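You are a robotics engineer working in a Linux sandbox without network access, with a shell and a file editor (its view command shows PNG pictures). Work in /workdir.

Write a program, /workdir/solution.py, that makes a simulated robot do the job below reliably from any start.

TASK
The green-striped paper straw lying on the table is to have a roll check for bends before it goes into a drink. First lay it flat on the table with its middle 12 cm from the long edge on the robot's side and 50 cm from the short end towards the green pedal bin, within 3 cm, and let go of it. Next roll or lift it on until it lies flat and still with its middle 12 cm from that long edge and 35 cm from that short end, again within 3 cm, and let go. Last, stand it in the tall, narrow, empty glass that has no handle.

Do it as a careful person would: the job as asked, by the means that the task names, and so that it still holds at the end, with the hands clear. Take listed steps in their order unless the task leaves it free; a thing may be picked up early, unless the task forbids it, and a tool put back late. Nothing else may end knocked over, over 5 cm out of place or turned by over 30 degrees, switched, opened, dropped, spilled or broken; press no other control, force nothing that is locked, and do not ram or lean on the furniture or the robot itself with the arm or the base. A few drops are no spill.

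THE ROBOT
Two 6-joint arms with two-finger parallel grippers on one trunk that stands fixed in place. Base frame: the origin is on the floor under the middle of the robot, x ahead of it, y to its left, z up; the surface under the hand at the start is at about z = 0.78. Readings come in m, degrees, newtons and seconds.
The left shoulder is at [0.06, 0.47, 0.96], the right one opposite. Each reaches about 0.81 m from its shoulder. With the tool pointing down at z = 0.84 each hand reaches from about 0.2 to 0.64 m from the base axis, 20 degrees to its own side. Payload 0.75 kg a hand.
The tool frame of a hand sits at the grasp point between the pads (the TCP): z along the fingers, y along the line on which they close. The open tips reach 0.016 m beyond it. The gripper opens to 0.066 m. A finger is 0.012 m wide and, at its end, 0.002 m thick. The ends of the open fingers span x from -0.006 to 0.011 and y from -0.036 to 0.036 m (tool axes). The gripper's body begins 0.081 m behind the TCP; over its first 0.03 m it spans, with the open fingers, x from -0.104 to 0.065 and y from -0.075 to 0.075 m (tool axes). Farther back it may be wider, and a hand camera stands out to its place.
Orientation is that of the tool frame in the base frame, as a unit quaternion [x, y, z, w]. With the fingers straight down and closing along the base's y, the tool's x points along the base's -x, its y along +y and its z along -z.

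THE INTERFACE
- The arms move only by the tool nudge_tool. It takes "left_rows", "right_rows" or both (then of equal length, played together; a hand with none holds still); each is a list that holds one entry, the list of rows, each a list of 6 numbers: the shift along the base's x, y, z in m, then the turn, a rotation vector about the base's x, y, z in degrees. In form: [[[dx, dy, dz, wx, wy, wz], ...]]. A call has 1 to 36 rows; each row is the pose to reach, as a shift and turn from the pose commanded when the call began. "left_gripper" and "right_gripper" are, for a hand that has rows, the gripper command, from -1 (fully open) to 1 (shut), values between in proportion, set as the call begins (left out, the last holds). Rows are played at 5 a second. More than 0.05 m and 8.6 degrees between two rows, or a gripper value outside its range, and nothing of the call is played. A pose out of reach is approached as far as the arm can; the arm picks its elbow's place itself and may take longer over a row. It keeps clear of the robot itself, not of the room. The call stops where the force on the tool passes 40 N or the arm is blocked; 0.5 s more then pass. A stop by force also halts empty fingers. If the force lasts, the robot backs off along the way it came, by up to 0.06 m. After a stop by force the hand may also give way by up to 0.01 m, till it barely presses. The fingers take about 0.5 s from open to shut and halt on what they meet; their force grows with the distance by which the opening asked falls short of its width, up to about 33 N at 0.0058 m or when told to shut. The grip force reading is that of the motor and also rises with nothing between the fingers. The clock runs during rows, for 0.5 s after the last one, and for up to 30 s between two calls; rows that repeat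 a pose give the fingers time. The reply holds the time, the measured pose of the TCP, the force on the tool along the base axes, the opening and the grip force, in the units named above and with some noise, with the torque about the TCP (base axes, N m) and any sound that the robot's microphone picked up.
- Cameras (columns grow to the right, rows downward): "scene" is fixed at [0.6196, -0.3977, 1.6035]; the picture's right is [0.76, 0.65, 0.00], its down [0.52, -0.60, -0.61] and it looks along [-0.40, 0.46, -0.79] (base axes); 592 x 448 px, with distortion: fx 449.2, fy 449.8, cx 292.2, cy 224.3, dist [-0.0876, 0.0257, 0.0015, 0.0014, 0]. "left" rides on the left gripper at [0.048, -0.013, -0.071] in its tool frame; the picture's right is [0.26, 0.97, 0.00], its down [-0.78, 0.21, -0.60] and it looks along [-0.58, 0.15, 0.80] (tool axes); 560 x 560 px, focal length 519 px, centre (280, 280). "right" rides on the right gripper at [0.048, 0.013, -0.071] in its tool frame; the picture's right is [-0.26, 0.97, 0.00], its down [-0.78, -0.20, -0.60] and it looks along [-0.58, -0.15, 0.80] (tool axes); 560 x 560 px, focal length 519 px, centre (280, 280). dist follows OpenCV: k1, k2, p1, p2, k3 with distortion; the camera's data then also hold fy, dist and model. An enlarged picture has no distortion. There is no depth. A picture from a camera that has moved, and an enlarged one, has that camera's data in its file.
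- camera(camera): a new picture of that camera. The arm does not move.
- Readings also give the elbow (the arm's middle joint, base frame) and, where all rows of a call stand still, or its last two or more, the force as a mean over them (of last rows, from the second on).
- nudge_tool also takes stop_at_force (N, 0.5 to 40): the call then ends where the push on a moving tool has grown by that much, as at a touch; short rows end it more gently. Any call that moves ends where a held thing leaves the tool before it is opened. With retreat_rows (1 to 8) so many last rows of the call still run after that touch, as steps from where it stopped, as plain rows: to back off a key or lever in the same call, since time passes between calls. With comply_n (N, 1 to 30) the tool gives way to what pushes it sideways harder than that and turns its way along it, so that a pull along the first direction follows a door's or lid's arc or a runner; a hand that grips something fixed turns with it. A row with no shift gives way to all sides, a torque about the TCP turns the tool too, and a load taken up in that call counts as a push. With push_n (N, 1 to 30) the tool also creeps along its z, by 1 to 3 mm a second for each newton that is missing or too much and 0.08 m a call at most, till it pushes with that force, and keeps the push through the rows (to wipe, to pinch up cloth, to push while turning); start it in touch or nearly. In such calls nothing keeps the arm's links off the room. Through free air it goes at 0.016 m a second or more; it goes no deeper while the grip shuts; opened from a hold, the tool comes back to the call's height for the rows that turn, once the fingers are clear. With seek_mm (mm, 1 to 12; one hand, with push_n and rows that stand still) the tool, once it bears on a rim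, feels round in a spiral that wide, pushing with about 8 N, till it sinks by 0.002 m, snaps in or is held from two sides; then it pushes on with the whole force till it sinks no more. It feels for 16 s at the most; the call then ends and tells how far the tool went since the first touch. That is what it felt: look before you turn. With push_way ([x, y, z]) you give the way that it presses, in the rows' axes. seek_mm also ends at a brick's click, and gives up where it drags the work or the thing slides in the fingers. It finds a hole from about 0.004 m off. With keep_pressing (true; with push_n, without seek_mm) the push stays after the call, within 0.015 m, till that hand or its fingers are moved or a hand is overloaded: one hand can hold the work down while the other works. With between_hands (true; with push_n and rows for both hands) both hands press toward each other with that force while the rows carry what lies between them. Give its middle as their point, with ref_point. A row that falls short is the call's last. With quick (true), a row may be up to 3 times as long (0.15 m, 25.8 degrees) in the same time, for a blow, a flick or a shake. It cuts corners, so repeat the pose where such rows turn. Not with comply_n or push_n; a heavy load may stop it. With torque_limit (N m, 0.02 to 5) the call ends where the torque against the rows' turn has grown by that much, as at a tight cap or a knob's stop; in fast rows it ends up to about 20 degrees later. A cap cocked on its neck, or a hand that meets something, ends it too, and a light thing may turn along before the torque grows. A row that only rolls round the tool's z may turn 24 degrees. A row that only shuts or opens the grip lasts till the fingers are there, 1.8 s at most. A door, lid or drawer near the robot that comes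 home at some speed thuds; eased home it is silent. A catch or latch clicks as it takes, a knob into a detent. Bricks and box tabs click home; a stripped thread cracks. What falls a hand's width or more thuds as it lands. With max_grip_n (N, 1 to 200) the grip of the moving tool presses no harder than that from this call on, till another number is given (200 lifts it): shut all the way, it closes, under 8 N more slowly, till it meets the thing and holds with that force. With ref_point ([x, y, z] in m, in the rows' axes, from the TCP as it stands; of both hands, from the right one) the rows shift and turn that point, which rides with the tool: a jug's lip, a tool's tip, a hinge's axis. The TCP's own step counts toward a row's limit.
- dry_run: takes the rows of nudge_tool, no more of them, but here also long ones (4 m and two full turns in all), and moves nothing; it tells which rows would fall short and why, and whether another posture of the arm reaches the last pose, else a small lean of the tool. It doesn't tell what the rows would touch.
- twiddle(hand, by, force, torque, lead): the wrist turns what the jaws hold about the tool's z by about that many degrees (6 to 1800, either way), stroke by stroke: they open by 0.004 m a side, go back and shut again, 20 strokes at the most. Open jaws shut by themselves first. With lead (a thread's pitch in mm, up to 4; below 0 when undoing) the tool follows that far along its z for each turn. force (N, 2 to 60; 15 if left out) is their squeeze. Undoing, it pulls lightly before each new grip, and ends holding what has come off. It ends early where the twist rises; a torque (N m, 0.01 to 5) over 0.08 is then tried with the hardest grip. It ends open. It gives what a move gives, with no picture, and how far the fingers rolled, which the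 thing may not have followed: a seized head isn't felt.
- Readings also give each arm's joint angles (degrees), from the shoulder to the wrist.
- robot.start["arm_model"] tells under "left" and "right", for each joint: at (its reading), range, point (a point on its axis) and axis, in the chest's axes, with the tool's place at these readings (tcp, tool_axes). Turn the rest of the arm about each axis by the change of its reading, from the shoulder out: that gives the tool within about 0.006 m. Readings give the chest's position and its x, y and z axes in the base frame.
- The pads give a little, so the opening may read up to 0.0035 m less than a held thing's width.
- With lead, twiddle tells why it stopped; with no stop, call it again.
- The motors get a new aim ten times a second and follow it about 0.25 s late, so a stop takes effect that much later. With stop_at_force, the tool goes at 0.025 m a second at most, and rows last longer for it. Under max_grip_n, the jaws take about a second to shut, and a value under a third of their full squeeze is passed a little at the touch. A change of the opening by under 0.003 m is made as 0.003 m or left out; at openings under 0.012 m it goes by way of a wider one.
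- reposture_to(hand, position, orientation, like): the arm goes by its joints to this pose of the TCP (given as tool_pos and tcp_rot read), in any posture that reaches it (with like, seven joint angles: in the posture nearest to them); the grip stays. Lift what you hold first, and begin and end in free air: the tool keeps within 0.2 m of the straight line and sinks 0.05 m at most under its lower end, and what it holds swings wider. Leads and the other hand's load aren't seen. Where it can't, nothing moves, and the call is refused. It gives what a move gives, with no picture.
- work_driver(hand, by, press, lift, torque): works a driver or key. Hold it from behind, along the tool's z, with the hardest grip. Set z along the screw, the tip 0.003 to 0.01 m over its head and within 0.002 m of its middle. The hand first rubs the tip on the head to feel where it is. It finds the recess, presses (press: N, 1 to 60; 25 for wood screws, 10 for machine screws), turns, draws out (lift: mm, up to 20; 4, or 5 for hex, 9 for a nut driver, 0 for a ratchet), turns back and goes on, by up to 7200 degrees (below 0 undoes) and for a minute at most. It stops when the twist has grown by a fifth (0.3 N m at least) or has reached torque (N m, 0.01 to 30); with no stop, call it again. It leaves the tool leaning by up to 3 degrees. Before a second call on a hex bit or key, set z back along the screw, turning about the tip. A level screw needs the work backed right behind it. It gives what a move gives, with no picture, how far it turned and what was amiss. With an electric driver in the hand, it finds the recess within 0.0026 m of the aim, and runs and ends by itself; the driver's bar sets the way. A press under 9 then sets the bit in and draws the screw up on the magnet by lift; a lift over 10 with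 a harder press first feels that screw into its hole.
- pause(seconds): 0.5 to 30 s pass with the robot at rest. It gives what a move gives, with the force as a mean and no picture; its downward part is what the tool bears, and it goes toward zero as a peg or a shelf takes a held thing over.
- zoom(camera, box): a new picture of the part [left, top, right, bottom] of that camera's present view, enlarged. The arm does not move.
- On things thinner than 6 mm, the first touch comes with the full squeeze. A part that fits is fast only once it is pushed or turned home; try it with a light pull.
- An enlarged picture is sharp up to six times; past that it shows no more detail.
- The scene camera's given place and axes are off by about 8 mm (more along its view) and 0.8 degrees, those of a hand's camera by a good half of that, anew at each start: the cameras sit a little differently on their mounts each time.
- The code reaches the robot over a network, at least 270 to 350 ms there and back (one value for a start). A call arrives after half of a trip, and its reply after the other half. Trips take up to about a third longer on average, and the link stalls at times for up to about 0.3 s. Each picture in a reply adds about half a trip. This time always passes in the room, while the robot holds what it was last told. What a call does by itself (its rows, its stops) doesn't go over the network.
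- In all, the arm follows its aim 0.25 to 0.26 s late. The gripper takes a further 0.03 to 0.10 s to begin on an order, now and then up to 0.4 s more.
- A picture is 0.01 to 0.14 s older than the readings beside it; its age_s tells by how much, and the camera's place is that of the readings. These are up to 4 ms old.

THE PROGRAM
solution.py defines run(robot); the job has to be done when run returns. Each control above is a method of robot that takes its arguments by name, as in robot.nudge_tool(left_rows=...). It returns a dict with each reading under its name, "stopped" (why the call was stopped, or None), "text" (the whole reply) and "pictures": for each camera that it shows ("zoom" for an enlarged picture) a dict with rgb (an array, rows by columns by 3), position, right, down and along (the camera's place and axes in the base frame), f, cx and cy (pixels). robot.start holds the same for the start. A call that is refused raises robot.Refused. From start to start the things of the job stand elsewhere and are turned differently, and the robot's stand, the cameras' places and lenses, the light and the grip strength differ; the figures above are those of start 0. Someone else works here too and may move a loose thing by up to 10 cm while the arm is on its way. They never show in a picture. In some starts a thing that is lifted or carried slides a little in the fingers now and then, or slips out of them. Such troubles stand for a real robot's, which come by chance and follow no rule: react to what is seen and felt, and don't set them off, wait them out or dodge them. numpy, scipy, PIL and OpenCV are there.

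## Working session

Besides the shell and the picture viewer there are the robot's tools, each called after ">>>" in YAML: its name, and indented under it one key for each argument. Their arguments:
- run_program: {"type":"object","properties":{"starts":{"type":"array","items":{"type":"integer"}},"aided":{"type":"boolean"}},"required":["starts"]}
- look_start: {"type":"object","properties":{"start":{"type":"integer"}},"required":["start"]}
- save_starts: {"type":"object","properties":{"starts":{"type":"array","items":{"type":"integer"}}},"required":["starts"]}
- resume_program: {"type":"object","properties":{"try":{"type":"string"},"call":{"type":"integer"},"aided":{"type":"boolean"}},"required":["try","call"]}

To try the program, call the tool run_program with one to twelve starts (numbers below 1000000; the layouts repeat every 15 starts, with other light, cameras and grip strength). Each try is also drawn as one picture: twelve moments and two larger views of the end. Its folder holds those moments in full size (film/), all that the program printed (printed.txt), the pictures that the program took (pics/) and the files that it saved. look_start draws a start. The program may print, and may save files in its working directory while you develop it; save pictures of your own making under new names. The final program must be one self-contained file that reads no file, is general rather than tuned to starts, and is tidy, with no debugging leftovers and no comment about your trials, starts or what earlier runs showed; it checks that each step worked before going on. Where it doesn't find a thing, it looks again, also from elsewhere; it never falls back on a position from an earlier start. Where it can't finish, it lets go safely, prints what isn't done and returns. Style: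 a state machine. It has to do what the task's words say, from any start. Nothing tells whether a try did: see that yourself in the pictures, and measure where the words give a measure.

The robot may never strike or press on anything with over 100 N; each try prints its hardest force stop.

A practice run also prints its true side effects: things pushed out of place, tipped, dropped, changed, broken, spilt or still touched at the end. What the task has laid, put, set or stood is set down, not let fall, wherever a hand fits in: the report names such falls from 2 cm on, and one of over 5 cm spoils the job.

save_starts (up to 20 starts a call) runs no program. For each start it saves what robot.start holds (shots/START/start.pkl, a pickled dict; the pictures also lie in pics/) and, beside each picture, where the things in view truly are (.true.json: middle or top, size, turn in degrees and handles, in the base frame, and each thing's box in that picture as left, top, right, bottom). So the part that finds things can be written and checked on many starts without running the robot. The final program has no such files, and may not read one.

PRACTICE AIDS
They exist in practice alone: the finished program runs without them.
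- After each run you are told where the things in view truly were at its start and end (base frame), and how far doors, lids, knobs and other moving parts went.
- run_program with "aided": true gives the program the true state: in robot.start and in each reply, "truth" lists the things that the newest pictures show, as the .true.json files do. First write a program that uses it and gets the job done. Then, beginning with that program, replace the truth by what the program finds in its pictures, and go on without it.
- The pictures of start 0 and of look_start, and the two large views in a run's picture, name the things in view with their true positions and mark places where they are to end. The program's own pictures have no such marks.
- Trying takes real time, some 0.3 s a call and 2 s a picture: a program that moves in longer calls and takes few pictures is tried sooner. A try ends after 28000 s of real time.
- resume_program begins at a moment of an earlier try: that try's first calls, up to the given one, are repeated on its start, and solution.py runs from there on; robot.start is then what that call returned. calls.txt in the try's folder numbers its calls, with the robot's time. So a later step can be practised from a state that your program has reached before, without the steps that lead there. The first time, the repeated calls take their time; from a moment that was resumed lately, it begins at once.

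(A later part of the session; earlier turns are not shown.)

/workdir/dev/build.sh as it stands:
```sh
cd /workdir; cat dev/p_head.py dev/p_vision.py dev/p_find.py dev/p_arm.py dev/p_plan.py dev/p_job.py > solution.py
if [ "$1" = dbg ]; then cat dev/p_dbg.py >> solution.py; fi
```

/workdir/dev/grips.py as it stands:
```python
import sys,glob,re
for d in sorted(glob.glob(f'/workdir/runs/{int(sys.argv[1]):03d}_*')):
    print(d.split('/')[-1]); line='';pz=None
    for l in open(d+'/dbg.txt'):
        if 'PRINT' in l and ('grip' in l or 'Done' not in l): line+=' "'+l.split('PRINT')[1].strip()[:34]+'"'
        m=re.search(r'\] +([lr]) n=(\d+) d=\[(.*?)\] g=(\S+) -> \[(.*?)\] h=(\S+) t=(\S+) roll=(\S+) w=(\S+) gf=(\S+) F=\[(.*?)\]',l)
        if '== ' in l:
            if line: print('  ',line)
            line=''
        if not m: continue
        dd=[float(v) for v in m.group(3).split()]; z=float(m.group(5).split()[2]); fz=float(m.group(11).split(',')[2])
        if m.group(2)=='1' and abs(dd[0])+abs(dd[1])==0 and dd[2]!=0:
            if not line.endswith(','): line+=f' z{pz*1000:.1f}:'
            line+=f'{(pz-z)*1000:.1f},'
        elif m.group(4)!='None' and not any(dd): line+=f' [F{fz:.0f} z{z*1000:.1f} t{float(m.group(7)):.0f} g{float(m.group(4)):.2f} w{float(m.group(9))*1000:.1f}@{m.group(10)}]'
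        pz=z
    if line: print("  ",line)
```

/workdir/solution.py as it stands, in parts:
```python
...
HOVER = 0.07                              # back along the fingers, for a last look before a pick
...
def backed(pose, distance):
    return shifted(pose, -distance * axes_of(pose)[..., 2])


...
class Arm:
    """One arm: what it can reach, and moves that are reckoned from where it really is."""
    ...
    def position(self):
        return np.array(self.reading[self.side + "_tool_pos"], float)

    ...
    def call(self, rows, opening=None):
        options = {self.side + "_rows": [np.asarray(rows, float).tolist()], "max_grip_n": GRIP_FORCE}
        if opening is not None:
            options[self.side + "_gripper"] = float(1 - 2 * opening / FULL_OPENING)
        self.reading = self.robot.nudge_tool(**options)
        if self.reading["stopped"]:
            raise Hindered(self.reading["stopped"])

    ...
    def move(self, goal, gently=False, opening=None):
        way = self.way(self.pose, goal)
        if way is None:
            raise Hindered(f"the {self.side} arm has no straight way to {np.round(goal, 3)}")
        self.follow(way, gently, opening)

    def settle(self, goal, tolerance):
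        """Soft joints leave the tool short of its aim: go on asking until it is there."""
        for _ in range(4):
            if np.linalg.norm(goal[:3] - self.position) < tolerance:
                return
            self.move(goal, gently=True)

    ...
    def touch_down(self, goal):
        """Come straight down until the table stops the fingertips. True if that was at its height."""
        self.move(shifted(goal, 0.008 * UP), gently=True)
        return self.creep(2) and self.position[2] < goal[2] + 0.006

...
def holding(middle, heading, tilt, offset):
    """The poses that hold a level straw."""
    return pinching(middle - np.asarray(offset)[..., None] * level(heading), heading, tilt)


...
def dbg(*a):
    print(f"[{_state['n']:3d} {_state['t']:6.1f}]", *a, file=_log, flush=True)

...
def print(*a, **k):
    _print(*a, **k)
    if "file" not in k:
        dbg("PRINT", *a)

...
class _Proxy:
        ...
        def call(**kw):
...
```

```bash
cd /workdir; python dev/grips.py 12 | sed 's/ z[0-9.]*:[-0-9.,]*//g; s/ t-\?[01] / /g'
```

```text
012_start0
    "grip 7 17 2.5"
012_start1
    "grip 200 17 4"
    [F12 z795.3 g0.48 w18.3@3.2] [F1 z795.2 g0.88 w4.9@0.4] "stopped in row 4 (left hand): the " "up 4.3@0.1 [0.778, 0.786]" [F6 z796.2 g0.09 w30.2@0.0]
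    [F14 z795.4 g0.48 w18.6@6.0] [F13 z795.5 g0.88 w6.4@4.8] "up 4.9@0.0 [0.778, 0.786]" [F5 z796.1 g0.09 w29.3@0.1]
    [F13 z795.4 g0.48 w19.1@6.1] [F11 z795.5 g0.88 w5.2@5.2] "up 3.8@0.1 [0.778, 0.786]" [F6 z796.1 g0.09 w29.6@0.0]
    [F9 z795.6 g0.48 w18.0@3.8] [F12 z795.5 g0.88 w4.6@3.6] "up 3.5@0.1 [0.778, 0.786]" [F5 z796.2 g0.09 w29.0@0.0]
012_start4
    "grip 4 12 4"
    [F11 z795.6 g0.64 w12.0@1.6] [F9 z795.7 g0.88 w8.6@2.3] "up 4.3@10.1 [0.817, 0.828]" [F8 z795.7 t2 g0.09 w30.0@0.0]
    [F10 z795.6 g0.64 w12.2@0.4] [F10 z795.6 g0.88 w9.6@3.5] "up 4.6@8.6 [0.819, 0.83]" "stopped in row 1 (left hand): the " [F-1 z795.8 t2 g0.09 w30.5@0.0]
    [F11 z795.5 g0.64 w12.5@0.4] [F10 z795.5 g0.88 w6.0@2.5] "up 4.3@0.1 [0.777, 0.785]" [F9 z795.6 t2 g0.09 w30.2@0.2]
    [F9 z795.9 g0.64 w12.5@1.1] [F9 z795.6 g0.88 w4.1@4.7] "up 2.9@0.0 [0.777, 0.785]" [F4 z815.0 t2 g0.09 w29.8@0.0]
012_start5
    "grip 200 8 4"
    [F11 z795.7 g0.76 w8.9@4.4] [F14 z795.6 g0.88 w6.7@5.6] "up 3.7@2.0 [0.817, 0.828]" [F6 z796.4 g0.09 w29.6@0.0]
    [F6 z795.9 g0.76 w9.2@1.3] [F9 z795.8 g0.88 w4.1@0.0] "up 4.1@0.0 [0.779, 0.787]" [F5 z797.2 t2 g0.09 w30.3@0.0]
    [F6 z795.8 g0.76 w7.8@0.5] [F7 z795.8 g0.88 w4.8@0.1] "up 4.8@0.1 [0.778, 0.786]" [F4 z796.6 g0.09 w29.6@0.0]
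    [F6 z795.9 g0.76 w7.8@1.6] [F9 z795.8 g0.88 w4.4@0.5] "up 4.1@0.0 [0.778, 0.786]" [F5 z796.6 g0.09 w30.0@0.0]
012_start7
    "grip 10 17 4"
    [F13 z796.1 g0.48 w18.4@3.9] [F1 z796.1 g0.88 w3.9@0.9] "stopped in row 4 (left hand): the " "up 4.1@0.7 [0.828, 0.836]" [F-1 z796.9 g0.09 w29.9@0.0]
    [F14 z796.2 g0.48 w18.5@4.4] [F14 z796.0 g0.88 w5.1@4.2] "up 4.8@3.1 [0.82, 0.83]" [F0 z796.7 g0.09 w29.8@0.0]
    [F11 z796.2 g0.48 w18.0@3.9] [F10 z796.2 g0.88 w4.9@5.1] "up 4.8@4.5 [0.82, 0.83]" [F1 z797.1 g0.09 w29.8@0.0]
    [F12 z796.1 g0.48 w18.5@4.9] [F11 z796.1 g0.88 w4.3@1.3] "up 4.3@2.0 [0.82, 0.83]" [F-0 z797.0 g0.09 w30.3@0.1]
012_start8
    "grip 7 17 4"
    [F19 z795.9 g0.48 w20.1@6.4] [F18 z795.9 g0.88 w19.6@5.4] "up 4.6@0.1 [0.779, 0.787]" [F-0 z805.1 g0.09 w29.6@0.1]
    [F14 z795.9 g0.48 w18.3@3.8] [F14 z795.9 g0.88 w14.4@5.2] "up 5.5@0.1 [0.779, 0.787]" [F-1 z797.0 g0.09 w29.6@0.1]
    [F17 z796.0 g0.48 w19.4@5.7] [F17 z796.0 g0.88 w17.7@4.4] "up 5.6@0.0 [0.779, 0.787]" [F-0 z796.8 g0.09 w29.5@0.1]
    [F14 z796.0 g0.48 w18.8@4.2] [F13 z796.0 g0.88 w18.7@4.6] "up 3.2@0.1 [0.779, 0.787]" [F1 z796.7 g0.09 w30.5@0.0]
```

```bash
cd /workdir; cat > dev/x_grip2.py <<'EOF'
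def run(robot):
    sign = [1]
    def ask(w, n=4, tiny=False, **k):
        sign[0] *= -1
        if w is not None:
            k["left_gripper"] = 1 - 2 * w / 66
        r = robot.nudge_tool(left_rows=[[[0.0, 0, 0.002 * sign[0] * tiny, 0, 0, 0]] * n], **k)
        return f"{r['left_gripper_width']*1000:.1f}@{r['left_grip_force']}", r["t"]
    with open("dbg.txt", "w") as f:
        for limit, end, starts in ((200, 4, range(66, 30, -3)), (5, 4, range(24, 8, -1)), (5, 0, range(24, 8, -1)), (2, 0, range(20, 8, -1)), (1, 0, range(16, 8, -1)), (10, 0, range(40, 12, -2))):
            print("limit", limit, "end", end, file=f)
            for start in starts:
                ask(66 if start < 60 else 40, max_grip_n=200)
                a, t0 = ask(start, max_grip_n=200)
                out = [ask(end, 1, True, max_grip_n=limit)] + [ask(None, 1, True) for _ in range(3)]
                print("  ", a.split("@")[0], *[f"{b}({t - t0:.1f})" for b, t in out], file=f)
EOF
cp dev/x_grip2.py solution.py
```

```text
(no output)
```

>>> run_program:
  starts: [1]
  aided: true

```text
start 1: the program ran to its end; ended at 679 s after 468 calls; force stops 0; side effects: none; picture: runs/013_start1/film.png
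truly, at the start (base frame, m): paper straw middle [0.432, 0.273, 0.783], turned -90.0 degrees; table front strip top [0.375, 0.35, 0.78], turned -90.0 degrees; tall glass middle [0.36, -0.192, 0.855], turned 126.0 degrees; artificial flower bunch middle [0.644, 0.157, 0.877], turned -90.0 degrees
truly, at the end (base frame, m): paper straw middle [0.432, 0.273, 0.783], turned -90.0 degrees; table front strip top [0.375, 0.35, 0.78], turned -90.0 degrees; tall glass middle [0.36, -0.192, 0.855], turned 126.0 degrees; artificial flower bunch middle [0.644, 0.157, 0.877], turned -90.0 degrees
```

```bash
cd /workdir; cat runs/013_start1/dbg.txt | sed 's/([0-9.]*)//2g' | tr '\n' '|' | sed 's/|limit/\nlimit/g; s/|  */| /g'
```

```text
limit 200 end 4| 66.1 4.1@0.0(1.6) 4.1@0.1 4.1@0.1 4.1@0.1| 62.9 4.1@0.0(1.5) 4.1@0.0 4.1@0.0 4.1@0.1| 60.0 3.8@0.1(1.6) 3.8@0.1 3.8@0.1 3.8@0.0| 56.8 3.5@0.1(1.1) 3.5@0.0 3.5@0.1 3.5@0.0| 53.6 4.9@0.1(1.6) 4.9@0.0 4.9@0.0 4.9@0.1| 51.0 4.1@0.0(1.5) 4.1@0.0 4.1@0.0 4.1@0.1| 48.1 4.1@0.0(1.6) 4.1@0.1 4.1@0.0 4.1@0.1| 44.7 3.5@0.3(1.0) 3.5@0.0 3.5@0.0 3.5@0.1| 42.0 4.1@0.1(1.6) 4.1@0.0 4.1@0.0 4.1@0.0| 38.9 3.8@0.0(1.6) 3.8@0.0 3.8@0.1 3.8@0.1| 36.0 3.8@0.1(1.1) 3.8@0.0 3.8@0.1 3.8@0.1| 32.8 3.5@0.0(1.1) 3.5@0.1 3.5@0.0 3.5@0.1
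limit 5 end 4| 24.1 11.0@0.0(1.2) 3.8@0.1 3.8@0.0 3.8@0.1| 23.2 4.1@0.1(1.6) 4.1@0.2 4.1@0.0 4.1@0.0| 22.0 11.9@0.0(1.1) 4.1@0.2 4.1@0.0 4.1@0.1| 20.6 10.4@0.1(1.1) 4.1@0.1 4.1@0.0 4.1@0.0| 19.7 3.2@0.0(1.5) 3.2@0.0 3.2@0.1 3.2@0.0| 19.1 8.4@0.0(1.1) 3.2@0.0 3.2@0.0 3.2@0.1| 18.0 9.9@0.0(1.8) 3.8@0.2 3.8@0.1 3.8@0.2| 16.5 3.2@0.1(1.5) 3.2@0.1 3.2@0.0 3.2@0.1| 15.7 0.0@0.0(1.1) 4.1@0.1 4.1@0.0 4.1@0.0| 15.1 4.1@0.0(1.6) 4.1@0.0 4.1@0.1 4.1@0.0| 13.9 2.9@0.1(1.6) 2.9@0.2 2.9@0.1 2.9@0.0| 13.0 4.6@0.0(1.6) 4.6@0.1 4.6@0.0 4.6@0.1| 11.9 4.1@0.1(1.6) 4.1@0.1 4.1@0.0 4.1@0.0| 11.0 4.1@0.1(1.6) 4.1@0.0 4.1@0.1 4.1@0.2| 9.6 3.2@0.0(1.1) 3.2@0.0 3.2@0.0 3.2@0.1| 9.6 3.2@0.0(1.6) 3.2@0.0 3.2@0.0 3.2@0.0
limit 5 end 0| 24.1 14.2@0.1(1.1) 0.0@5.0 0.0@4.8 0.0@5.0| 23.5 13.3@0.1(1.1) 0.0@14.4 0.0@14.6 0.0@14.1| 21.7 7.5@0.0(1.3) 0.0@0.1 0.0@0.1 0.0@0.1| 20.9 0.0@6.2(1.7) 0.0@5.7 0.0@5.8 0.0@6.3| 20.0 10.1@0.1(1.1) 0.0@17.6 0.0@17.7 0.0@17.3| 19.1 8.1@0.1(1.1) 0.3@0.0 0.3@0.1 0.3@0.0| 18.3 6.7@0.1(1.1) 0.0@2.5 0.0@2.7 0.0@2.9| 16.5 0.0@25.6(1.6) 0.0@25.7 0.0@25.3 0.0@25.3| 15.7 0.0@0.0(1.6) 0.0@0.1 0.0@0.1 0.0@0.1| 14.8 0.0@9.7(1.6) 0.0@9.3 0.0@9.6 0.0@9.9| 13.9 0.0@21.0(1.7) 0.0@20.5 0.0@20.7 0.0@20.2| 12.8 0.0@23.3(1.6) 0.0@23.2 0.0@22.9 0.0@23.4| 12.5 0.0@25.9(1.1) 0.0@25.5 0.0@25.6 0.0@26.2| 10.7 0.0@8.5(1.6) 0.0@8.4 0.0@9.1 0.0@9.1| 9.6 0.0@24.0(1.6) 0.0@24.1 0.0@24.6 0.0@24.6| 8.7 0.0@25.8(1.1) 0.0@25.8 0.0@25.8 0.0@25.7
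limit 2 end 0| 19.7 0.0@26.1(1.5) 0.0@26.1 0.0@25.5 0.0@25.7| 19.1 0.3@0.1(1.6) 0.3@0.1 0.3@0.0 0.3@0.0| 18.3 0.0@3.2(1.5) 0.0@3.3 0.0@3.7 0.0@3.2| 17.1 0.0@17.9(1.6) 0.0@17.4 0.0@18.3 0.0@17.6| 15.9 0.0@0.1(1.6) 0.0@0.2 0.0@0.0 0.0@0.1| 14.8 0.0@0.1(1.1) 0.0@0.0 0.0@0.0 0.0@0.0| 13.6 0.0@25.5(1.5) 0.0@25.7 0.0@25.7 0.0@26.2| 12.8 0.0@25.6(1.5) 0.0@25.8 0.0@25.5 0.0@26.4| 11.9 0.6@0.1(1.6) 0.6@0.0 0.6@0.0 0.6@0.1| 11.3 0.0@0.0(1.1) 0.0@0.0 0.0@0.1 0.0@0.0| 9.3 0.0@25.2(1.6) 0.0@25.4 0.0@25.6 0.0@25.9| 9.9 0.0@21.5(1.6) 0.0@22.7 0.0@22.5 0.0@22.3
limit 1 end 0| 15.9 0.0@20.5(1.6) 0.0@21.0 0.0@21.5 0.0@20.9| 15.1 0.9@0.0(1.6) 0.9@0.0 0.9@0.1 0.9@0.0| 13.9 0.0@25.2(1.1) 0.0@24.9 0.0@24.9 0.0@25.4| 12.8 0.0@25.9(1.1) 0.0@26.2 0.0@25.7 0.0@26.1| 11.6 0.0@0.0(1.7) 0.0@0.0 0.0@0.0 0.0@0.0| 11.0 0.0@6.9(1.1) 0.0@6.5 0.0@6.4 0.0@6.2| 9.9 0.0@20.8(1.6) 0.0@21.0 0.0@20.4 0.0@21.1| 9.9 0.0@20.5(1.6) 0.0@21.0 0.0@21.3 0.0@20.9
limit 10 end 0| 40.0 22.3@0.0(1.7) 0.0@15.1 0.0@15.3 0.0@15.7| 37.7 25.5@0.0(1.5) 10.7@0.1 0.0@10.8 0.0@11.0| 36.0 18.6@0.0(1.6) 0.0@25.8 0.0@25.2 0.0@26.0| 33.9 16.2@0.1(1.6) 0.0@17.2 0.0@16.8 0.0@17.2| 31.9 20.0@0.0(1.2) 0.0@5.0 0.0@4.9 0.0@4.8| 29.9 11.9@0.0(1.9) 0.0@0.1 0.0@0.0 0.0@0.0| 27.8 15.9@0.1(1.3) 0.0@20.9 0.0@20.3 0.0@20.9| 26.1 17.4@0.1(1.1) 0.0@2.7 0.0@2.4 0.0@2.8| 24.1 1.2@0.0(1.6) 0.6@0.1 0.6@0.1 0.6@0.2| 22.0 10.1@0.0(1.2) 0.0@18.4 0.0@18.6 0.0@17.7| 20.3 0.0@25.4(1.6) 0.0@25.7 0.0@25.5 0.0@25.6| 17.7 0.0@0.1(1.7) 0.0@0.0 0.0@0.1 0.0@0.0| 16.2 2.6@0.1(1.1) 0.0@17.4 0.0@17.2 0.0@17.7| 13.9 0.0@6.8(1.1) 0.0@6.6 0.0@7.1 0.0@7.1|
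```

```bash
cd /workdir; cat > dev/x_grip.py <<'EOF'

def _exp(robot):
    global GRIP_FORCE
    GRIP_FORCE = 200
    arm = Arm(robot, "left")
    st = [t for t in robot.start["truth"] if t["name"] == "paper straw"][0]
    limit, pres, end = PARAMS[st["centre"][1]]
    dbg("PRINT grip", limit, end)
    def ask(w, n=4):
        try:
            arm.call(np.zeros((n, 6)), w / 1000)
        except Hindered as e:
            dbg("PRINT LEFT")
    pick = holding(np.array(st["centre"]), -90., 0., 0.03)
    arm.move(backed(pick, HOVER), opening=0.04)
    arm.move(backed(pick, 0.025), gently=True); arm.settle(backed(pick, 0.02), 0.005)
    arm.touch_down(pick)
    z = arm.position[2]
    arm.move(backed(pick, 0.05), gently=True); arm.move(backed(pick, 0.02), gently=True)
    pick[2] = z
    arm.move(backed(pick, 0.005), gently=True)
    while arm.position[2] > z + 0.0014:
        arm.call([[0, 0, -0.0005, 0, 0, 0]])
    dbg("== gap"); dbg(f"PRINT gap {1000 * (arm.position[2] - z):.1f}")
    for k, pre in enumerate(pres):
        GRIP_FORCE = 200
        ask(pre)
        GRIP_FORCE = limit
        ask(end if np.isscalar(end) else end[k])
    GRIP_FORCE = 200
    ask(30)
    arm.move(backed(pick, HOVER))
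_run = _exp
EOF
cat > /tmp/params.py <<'EOF'
P = [16, 15.5, 14, 13.3, 16, 12.6, 14.8, 16, 13, 15, 16, 14]
PARAMS = {0.273: (200, P, 6), 0.217: (200, P, 5.25), 0.243: (5, P, 6.5), 0.245: (5, P, 5.75)}
EOF
sh dev/build.sh dbg; cat /tmp/params.py dev/x_grip.py >> solution.py
```

```text
(no output)
```

>>> run_program:
  starts: [1,5,7,8]
  aided: true

```text
start 1: the program ran to its end; ended at 96 s after 67 calls; force stops 0; side effects: none; picture: runs/014_start1/film.png
truly, at the start (base frame, m): paper straw middle [0.432, 0.273, 0.783], turned -90.0 degrees; table front strip top [0.375, 0.35, 0.78], turned -90.0 degrees; tall glass middle [0.36, -0.192, 0.855], turned 126.0 degrees; artificial flower bunch middle [0.644, 0.157, 0.877], turned -90.0 degrees
truly, at the end (base frame, m): paper straw middle [0.44, 0.273, 0.783], turned -84.0 degrees; table front strip top [0.375, 0.35, 0.78], turned -90.0 degrees; clear plastic tub middle [0.65, 0.35, 0.812], turned -88.0 degrees; coconut jelly middle [0.649, 0.35, 0.79]; tall glass middle [0.36, -0.192, 0.855], turned 126.0 degrees; woven flower basket middle [0.657, 0.165, 0.826], turned -90.0 degrees; artificial flower bunch middle [0.644, 0.157, 0.877], turned -90.0 degrees

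start 5: the program ran to its end; ended at 99 s after 73 calls; force stops 0; side effects: straws straw3 broken; picture: runs/014_start5/film.png
truly, at the start (base frame, m): paper straw middle [0.438, 0.217, 0.783], turned -90.0 degrees; table front strip top [0.425, 0.35, 0.78], turned -90.0 degrees; tall glass top [0.496, -0.122, 0.794], turned -129.0 degrees; tall glass middle [0.496, -0.122, 0.855], turned -129.0 degrees; artificial flower bunch middle [0.694, 0.157, 0.877], turned -90.0 degrees; woven flower basket middle [0.707, 0.165, 0.826], turned -90.0 degrees; clear plastic tub middle [0.7, 0.35, 0.812], turned -88.0 degrees; coconut jelly middle [0.699, 0.35, 0.79]
truly, at the end (base frame, m): paper straw middle [0.443, 0.217, 0.782], turned -87.0 degrees; table front strip top [0.425, 0.35, 0.78], turned -90.0 degrees; tall glass top [0.496, -0.122, 0.794], turned -129.0 degrees; woven flower basket middle [0.707, 0.165, 0.826], turned -90.0 degrees; artificial flower bunch middle [0.694, 0.157, 0.877], turned -90.0 degrees; clear plastic tub middle [0.7, 0.35, 0.812], turned -88.0 degrees; coconut jelly middle [0.699, 0.35, 0.79]; tall glass middle [0.496, -0.122, 0.855], turned -129.0 degrees

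start 7: the program ran to its end; ended at 85 s after 55 calls; force stops 0; side effects: none; picture: runs/014_start7/film.png
truly, at the start (base frame, m): paper straw middle [0.414, 0.243, 0.783], turned -90.0 degrees; table front strip top [0.375, 0.35, 0.78], turned -90.0 degrees; tall glass middle [0.406, -0.189, 0.855], turned 159.0 degrees; artificial flower bunch middle [0.644, 0.157, 0.877], turned -90.0 degrees; woven flower basket middle [0.657, 0.165, 0.826], turned -90.0 degrees; clear plastic tub middle [0.65, 0.35, 0.812], turned -88.0 degrees; coconut jelly middle [0.649, 0.35, 0.79]
truly, at the end (base frame, m): paper straw middle [0.417, 0.241, 0.783], turned -90.0 degrees; table front strip top [0.375, 0.35, 0.78], turned -90.0 degrees; clear plastic tub middle [0.65, 0.35, 0.812], turned -88.0 degrees; coconut jelly middle [0.649, 0.35, 0.79]; woven flower basket middle [0.657, 0.165, 0.826], turned -90.0 degrees; artificial flower bunch middle [0.644, 0.157, 0.877], turned -90.0 degrees; tall glass middle [0.406, -0.189, 0.855], turned 159.0 degrees; spoon middle [0.62, -0.022, 0.789], turned -4.0 degrees; ice cube middle [0.772, 0.024, 0.796], turned 143.0 degrees

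start 8: the program ran to its end; ended at 84 s after 57 calls; force stops 0; side effects: none; picture: runs/014_start8/film.png
truly, at the start (base frame, m): paper straw middle [0.405, 0.245, 0.783], turned -90.0 degrees; table front strip top [0.325, 0.3, 0.78], turned -90.0 degrees; tall glass middle [0.308, -0.174, 0.855], turned 73.0 degrees; teaspoon middle [0.54, -0.258, 0.787], turned 5.0 degrees; dial middle [0.54, -0.358, 0.828], turned to 0.0 degrees (shut 0.0, open 355.0); spoon middle [0.57, -0.088, 0.789], turned -4.0 degrees; kitchen timer middle [0.54, -0.358, 0.797], turned -90.0 degrees; artificial flower bunch middle [0.594, 0.108, 0.877], turned -90.0 degrees; bar spoon middle [0.61, -0.213, 0.784], turned -2.0 degrees; serving spoon middle [0.6, -0.153, 0.791], turned 3.0 degrees; woven flower basket middle [0.607, 0.115, 0.826], turned -90.0 degrees
truly, at the end (base frame, m): paper straw middle [0.407, 0.245, 0.783], turned -90.0 degrees; table front strip top [0.325, 0.3, 0.78], turned -90.0 degrees; tall glass middle [0.308, -0.174, 0.855], turned 73.0 degrees; clear plastic tub middle [0.6, 0.3, 0.812], turned -88.0 degrees; coconut jelly middle [0.599, 0.3, 0.79]; woven flower basket middle [0.607, 0.115, 0.826], turned -90.0 degrees; artificial flower bunch middle [0.594, 0.108, 0.877], turned -90.0 degrees; teaspoon middle [0.54, -0.258, 0.787], turned 5.0 degrees; dial middle [0.54, -0.358, 0.828], turned to 0.0 degrees (shut 0.0, open 355.0); spoon middle [0.57, -0.088, 0.789], turned -4.0 degrees; kitchen timer middle [0.54, -0.358, 0.797], turned -90.0 degrees; bar spoon middle [0.61, -0.213, 0.784], turned -2.0 degrees; serving spoon middle [0.6, -0.153, 0.791], turned 3.0 degrees
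truly, parts that move: dial turns from 0 (shut) to 355 (open) degrees: 0 at the start, 0 to 0 on the way, 0 at the end
```

```bash
cd /workdir; python dev/grips.py 14 | sed 's/ z[0-9.]*:[-0-9.,]*//g; s/\[F[^w]*w//g; s/\]//g'
```

```text
014_start1
    "grip 200 6"
    "gap 0.8" 15.9@0.2 5.8@0.1 15.7@0.0 5.5@0.2 13.3@0.1 6.4@0.1 13.3@0.0 6.4@0.1 15.9@0.0 5.8@0.1 12.5@0.1 5.5@1.0 14.2@0.0 6.1@0.1 15.7@0.1 5.5@0.9 13.0@0.1 6.4@0.5 14.8@0.1 5.5@0.4 16.2@0.0 6.1@0.3 13.6@0.0 5.5@1.4 30.2@0.1
014_start5
    "grip 200 5.25"
    "gap 1.0" 16.3@0.1 5.9@0.0 15.2@0.1 6.3@0.0 14.1@0.0 4.4@0.0 13.3@0.1 5.2@0.7 16.3@0.0 6.3@0.0 11.8@0.2 5.9@0.0 14.8@0.0 5.6@0.5 16.3@0.1 5.2@2.2 12.9@0.0 5.6@0.1 14.4@0.0 5.2@1.9 15.5@0.1 5.6@0.9 14.1@0.1 5.2@2.9 30.0@0.0
014_start7
    "grip 5 6.5"
    "gap 1.2" 16.0@0.1 6.6@0.1 15.6@0.0 7.3@0.1 14.3@0.0 6.6@0.0 13.6@0.1 5.8@0.0 15.6@0.0 7.5@0.2 12.4@0.0 5.4@0.1 14.5@0.1 5.4@1.0 16.3@0.0 6.6@0.0 12.6@0.2 5.8@0.2 14.8@0.1 5.6@0.1 15.6@0.1 7.1@0.0 14.3@0.1 6.6@0.0 29.6@0.1
014_start8
    "grip 5 5.75"
    "gap 1.4" 16.0@0.1 5.8@0.1 15.8@0.1 5.6@0.0 13.6@0.0 6.0@0.1 13.0@0.2 6.4@0.1 16.4@0.0 5.6@0.0 12.6@0.0 5.9@0.1 14.9@0.0 5.8@0.1 15.8@0.1 6.2@0.1 13.2@0.0 5.3@0.0 15.3@0.1 6.7@0.0 15.7@0.0 7.4@0.2 14.4@0.0 5.3@1.4 30.3@0.1
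```

```bash
cd /workdir && ls dev && cat dev/build.sh && cat dev/p_head.py && cat dev/p_arm.py
```

```text
build.sh
camerr.py
geo.py
grips.py
p_arm.py
p_dbg.py
p_dbg_force.py
p_find.py
p_head.py
p_job.py
p_plan.py
p_vision.py
summ.py
t1.py
t2.py
t3.py
t4.py
t5.py
t6.py
t7.py
util.py
x_grip.py
x_grip2.py
cd /workdir; cat dev/p_head.py dev/p_vision.py dev/p_find.py dev/p_arm.py dev/p_plan.py dev/p_job.py > solution.py
if [ "$1" = dbg ]; then cat dev/p_dbg.py >> solution.py; fi
"""Roll check of a paper straw: lay it on two marks of the table, then stand it in the tall glass.

The cameras are first brought into agreement on the table's grain. That gives the table's edges,
and from them the marks. Every pick is planned from fresh pictures and checked afterwards.
"""
import itertools
from dataclasses import dataclass
from enum import Enum, auto

import cv2
import numpy as np
from scipy.ndimage import distance_transform_edt, map_coordinates
from scipy.optimize import least_squares
from scipy.spatial.transform import Rotation

# The job. Marks are (from the near long edge, from the short end on the bin's side, the robot's right).
MARKS = ((0.12, 0.50), (0.12, 0.35))
TABLE_Z = 0.78
STRAW_LENGTH, STRAW_RADIUS = 0.197, 0.003
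GLASS_RADIUS, GLASS_HEIGHT, GLASS_FOOT = 0.031, 0.15, 0.014
STRAW_Z, RIM_Z = TABLE_Z + STRAW_RADIUS, TABLE_Z + GLASS_HEIGHT

# The robot.
FULL_OPENING = 0.066
TIP_REACH = 0.016
CAMERA_TO_TCP, CAMERA_SLANT = 0.087, 36
STAND_FRONT, STAND_TOP = 0.185, 0.835
MAX_ROWS = 36

# How the job is done.
PINCH = np.array([0.0025, 0.0, 0.013])    # where the straw lies between the pads, in tool axes
GRIP_FORCE = 7
PICK_OPENING = 0.044
HOVER = 0.07                              # back along the fingers, for a last look before a pick
CARRY_HEIGHT = 0.03
TRAVEL_Z = TABLE_Z + 0.25                 # clears the glass and the other things
RIM_CLEARANCE = 0.045                     # of the straw's lower end while it is aimed at the glass
MARK_TOLERANCE = 0.02

UP = np.array([0.0, 0.0, 1.0])


class Hindered(Exception):
    """A move could not be made, or was stopped."""


def level(degrees):
    a = np.radians(degrees)
    return np.stack([np.cos(a), np.sin(a), np.zeros_like(a)], axis=-1)


def bearing(v):
    return np.degrees(np.arctan2(v[..., 1], v[..., 0]))


def unit(v):
    return v / np.maximum(np.linalg.norm(v, axis=-1, keepdims=True), 1e-9)


def wrap(degrees):
    return (degrees + 180) % 360 - 180


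def ramp(value, zero, one):
    return np.maximum((value - zero) / (one - zero), 0)


def angle_about(axis, a, b):
    return np.degrees(np.arctan2((np.cross(a, b) * axis).sum(-1), (a * b).sum(-1)))


def blur(image, sigma):
    return cv2.GaussianBlur(image, (0, 0), sigma)


# ---------------------------------------------------------------- arms
# A pose is [x, y, z, heading, tilt]. The fingers always close along a level line; heading is the
# way that the hand camera faces, and tilt leans the fingers from straight down towards it (degrees).

def axes_of(pose):
    """The tool's x, y and z axes, as the columns of a matrix, for any array of poses."""
    pose = np.asarray(pose, float)
    ahead, side = level(pose[..., 3]), level(pose[..., 3] + 90)
    tilt = np.radians(pose[..., 4:5])
    x = -np.cos(tilt) * ahead - np.sin(tilt) * UP
    z = np.sin(tilt) * ahead - np.cos(tilt) * UP
    return np.stack([x, side, z], axis=-1)


def pinching(point, heading, tilt):
    """The poses that have the pads at a point."""
    *xyz, heading, tilt = np.broadcast_arrays(*np.moveaxis(point, -1, 0), heading, tilt)
    pose = np.stack([*xyz, heading, tilt], axis=-1).astype(float)
    return shifted(pose, -axes_of(pose) @ PINCH)


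def shifted(pose, shift):
    return np.concatenate([pose[..., :3] + shift, pose[..., 3:]], axis=-1)


def backed(pose, distance):
    return shifted(pose, -distance * axes_of(pose)[..., 2])


def line(start, end, count):
    return np.linspace(np.asarray(start, float), np.asarray(end, float), count, axis=-2)


class Arm:
    """One arm: what it can reach, and moves that are reckoned from where it really is."""

    def __init__(self, robot, side):
        self.robot, self.side, self.reading = robot, side, robot.start
        model = robot.start["arm_model"][side]
        chain = np.array([model["point"][k] for k in (1, 3, 5)] + [model["tcp"]])
        self.shoulder = chain[0] + robot.start["chest position"]
        self.upper, self.fore, self.hand = np.linalg.norm(np.diff(chain, axis=0), axis=1)
        outwards = np.sign(self.shoulder[1])
        self.watch = np.array([*(self.shoulder + [0.23, -0.02 * outwards, 0.12]), -60 * outwards, 10])

    @property
    def position(self):
        return np.array(self.reading[self.side + "_tool_pos"], float)

    @property
    def axes(self):
        return Rotation.from_quat(self.reading[self.side + "_tcp_rot"]).as_matrix()

    @property
    def pose(self):
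        _, y, z = self.axes.T
        heading = bearing(y) - 90
        return np.array([*self.position, heading, np.degrees(np.arctan2(z @ level(heading), -z[2]))])

    @property
    def pinch(self):
        return self.position + self.axes @ PINCH

    @property
    def holds_straw(self):
        return 0.0025 < self.reading[self.side + "_gripper_width"] < 0.009

    def posture(self, poses):
        """Elbow, wrist, the wrist's three angles and the distance from shoulder to wrist."""
        axes = axes_of(poses)
        wrist = poses[..., :3] - self.hand * axes[..., 2]
        out = wrist - self.shoulder
        span = np.linalg.norm(out, axis=-1)
        cosine = (self.upper ** 2 + span ** 2 - self.fore ** 2) / (2 * self.upper * span)
        rise = (np.arcsin(out[..., 2] / span) + np.arccos(np.clip(cosine, -1, 1)))[..., None]
        elbow = self.shoulder + self.upper * (np.cos(rise) * level(bearing(out)) + np.sin(rise) * UP)
        forearm = unit(wrist - elbow)
        hinge = unit(np.cross(forearm, axes[..., 2]))
        angles = np.stack([angle_about(forearm, level(bearing(out) + 90), hinge),
                           angle_about(hinge, forearm, axes[..., 2]),
                           angle_about(axes[..., 2], hinge, axes[..., 1])], axis=-1)
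        return elbow, wrist, angles, span

    def strain(self, poses):
        """0 where the arm is at ease; 1 and more where it is near a limit or its wrist is straight."""
        _, _, angles, span = self.posture(poses)
        roll, bend, spin = np.moveaxis(np.abs(angles), -1, 0)
        full = self.upper + self.fore
        return np.max([ramp(span, full - 0.09, full - 0.02), ramp(span, 0.28, 0.2), ramp(roll, 100, 150),
                       ramp(bend, 40, 18), ramp(bend, 100, 118), ramp(spin, 130, 162)], axis=0)

    def raised(self, pose, z=TRAVEL_Z):
        """A pose taken up to a height, and drawn in towards the shoulder as far as that needs."""
        pose = shifted(pose, max(z - pose[2], 0) * UP)
        out = self.posture(pose)[1] - self.shoulder
        room = np.sqrt(max((self.upper + self.fore - 0.05) ** 2 - out[2] ** 2, 0.04))
        return shifted(pose, -max(np.hypot(*out[:2]) - room, 0) * level(bearing(out)))

    def can_follow(self, way):
        strain = self.strain(way)
        return np.abs(np.diff(self.posture(way)[2], axis=0)).max() < 45 and strain.max() < max(1.2, strain[0] + 0.1)

    def way(self, start, end):
        """The straight way between two poses, turning the way round that the wrist allows, or None."""
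        ways = (line(start, [*end[:3], start[3] + turn, end[4]], 25) for turn in both_turns(start[3], end[3]))
        return next((way for way in ways if self.can_follow(way)), None)

    def call(self, rows, opening=None):
        options = {self.side + "_rows": [np.asarray(rows, float).tolist()], "max_grip_n": GRIP_FORCE}
        if opening is not None:
            options[self.side + "_gripper"] = float(1 - 2 * opening / FULL_OPENING)
        self.reading = self.robot.nudge_tool(**options)
        if self.reading["stopped"]:
            raise Hindered(self.reading["stopped"])

    def follow(self, way, gently=False, opening=None):
        """Go along a way that begins about where the tool is."""
        step, turn = (0.018, 5) if gently else (0.035, 7)
        steps = np.diff(way, axis=0)
        progress = np.append(0, np.cumsum(np.maximum(np.linalg.norm(steps[:, :3], axis=1) / step,
                                                     np.linalg.norm(steps[:, 3:], axis=1) / turn) + 1e-6))
        count = int(progress[-1] + np.linalg.norm(way[0, :3] - self.position) / step) + 1
        poses = np.column_stack([np.interp(np.linspace(0, progress[-1], count + 1), progress, c) for c in way.T])
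        for first in range(0, count, MAX_ROWS):
            part = poses[first:first + MAX_ROWS + 1]
            fade = np.linspace(1, 0, len(part))[1:, None]
            askew = Rotation.from_matrix(self.axes @ axes_of(part[0]).T).as_rotvec()
            shifts = part[1:, :3] + fade * (self.position - part[0, :3]) - self.position
            turns = Rotation.from_rotvec(fade * askew) * Rotation.from_matrix(axes_of(part[1:]) @ self.axes.T)
            self.call(np.hstack([shifts, turns.as_rotvec(degrees=True)]), opening)

    def move(self, goal, gently=False, opening=None):
        way = self.way(self.pose, goal)
        if way is None:
            raise Hindered(f"the {self.side} arm has no straight way to {np.round(goal, 3)}")
        self.follow(way, gently, opening)

    def settle(self, goal, tolerance):
        """Soft joints leave the tool short of its aim: go on asking until it is there."""
        for _ in range(4):
            if np.linalg.norm(goal[:3] - self.position) < tolerance:
                return
            self.move(goal, gently=True)

    def travel(self, goal, opening=None):
        """Take the empty hand to a high pose, over the top of everything."""
        if self.position[2] < TRAVEL_Z - 0.03:
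            self.move(self.raised(self.pose))
        if self.way(self.pose, goal) is None:
            self.move(np.array([*self.watch[:3], 0, 0]))
        if np.abs(goal[:3] - self.position).max() > 0.02 or np.abs(wrap(goal - self.pose)[3:]).max() > 5:
            self.move(goal, opening=opening)

    def touch_down(self, goal):
        """Come straight down until the table stops the fingertips. True if that was at its height."""
        self.move(shifted(goal, 0.008 * UP), gently=True)
        return self.creep(2) and self.position[2] < goal[2] + 0.006

    def creep(self, stalls):
        """Sink by millimetres until so many steps on end have got nowhere, so that the touch is light."""
        stalled = 0
        for _ in range(25):
            before = self.position[2]
            self.call([[0, 0, -0.001, 0, 0, 0]])
            stalled = stalled + 1 if before - self.position[2] < 0.0003 else 0
            if stalled == stalls:
                return True
        return False

    def grip(self, opening):
        self.call(np.zeros((4, 6)), opening)


def both_turns(start, end):
    short = wrap(end - start)
    return short, short - np.copysign(360, short)
```

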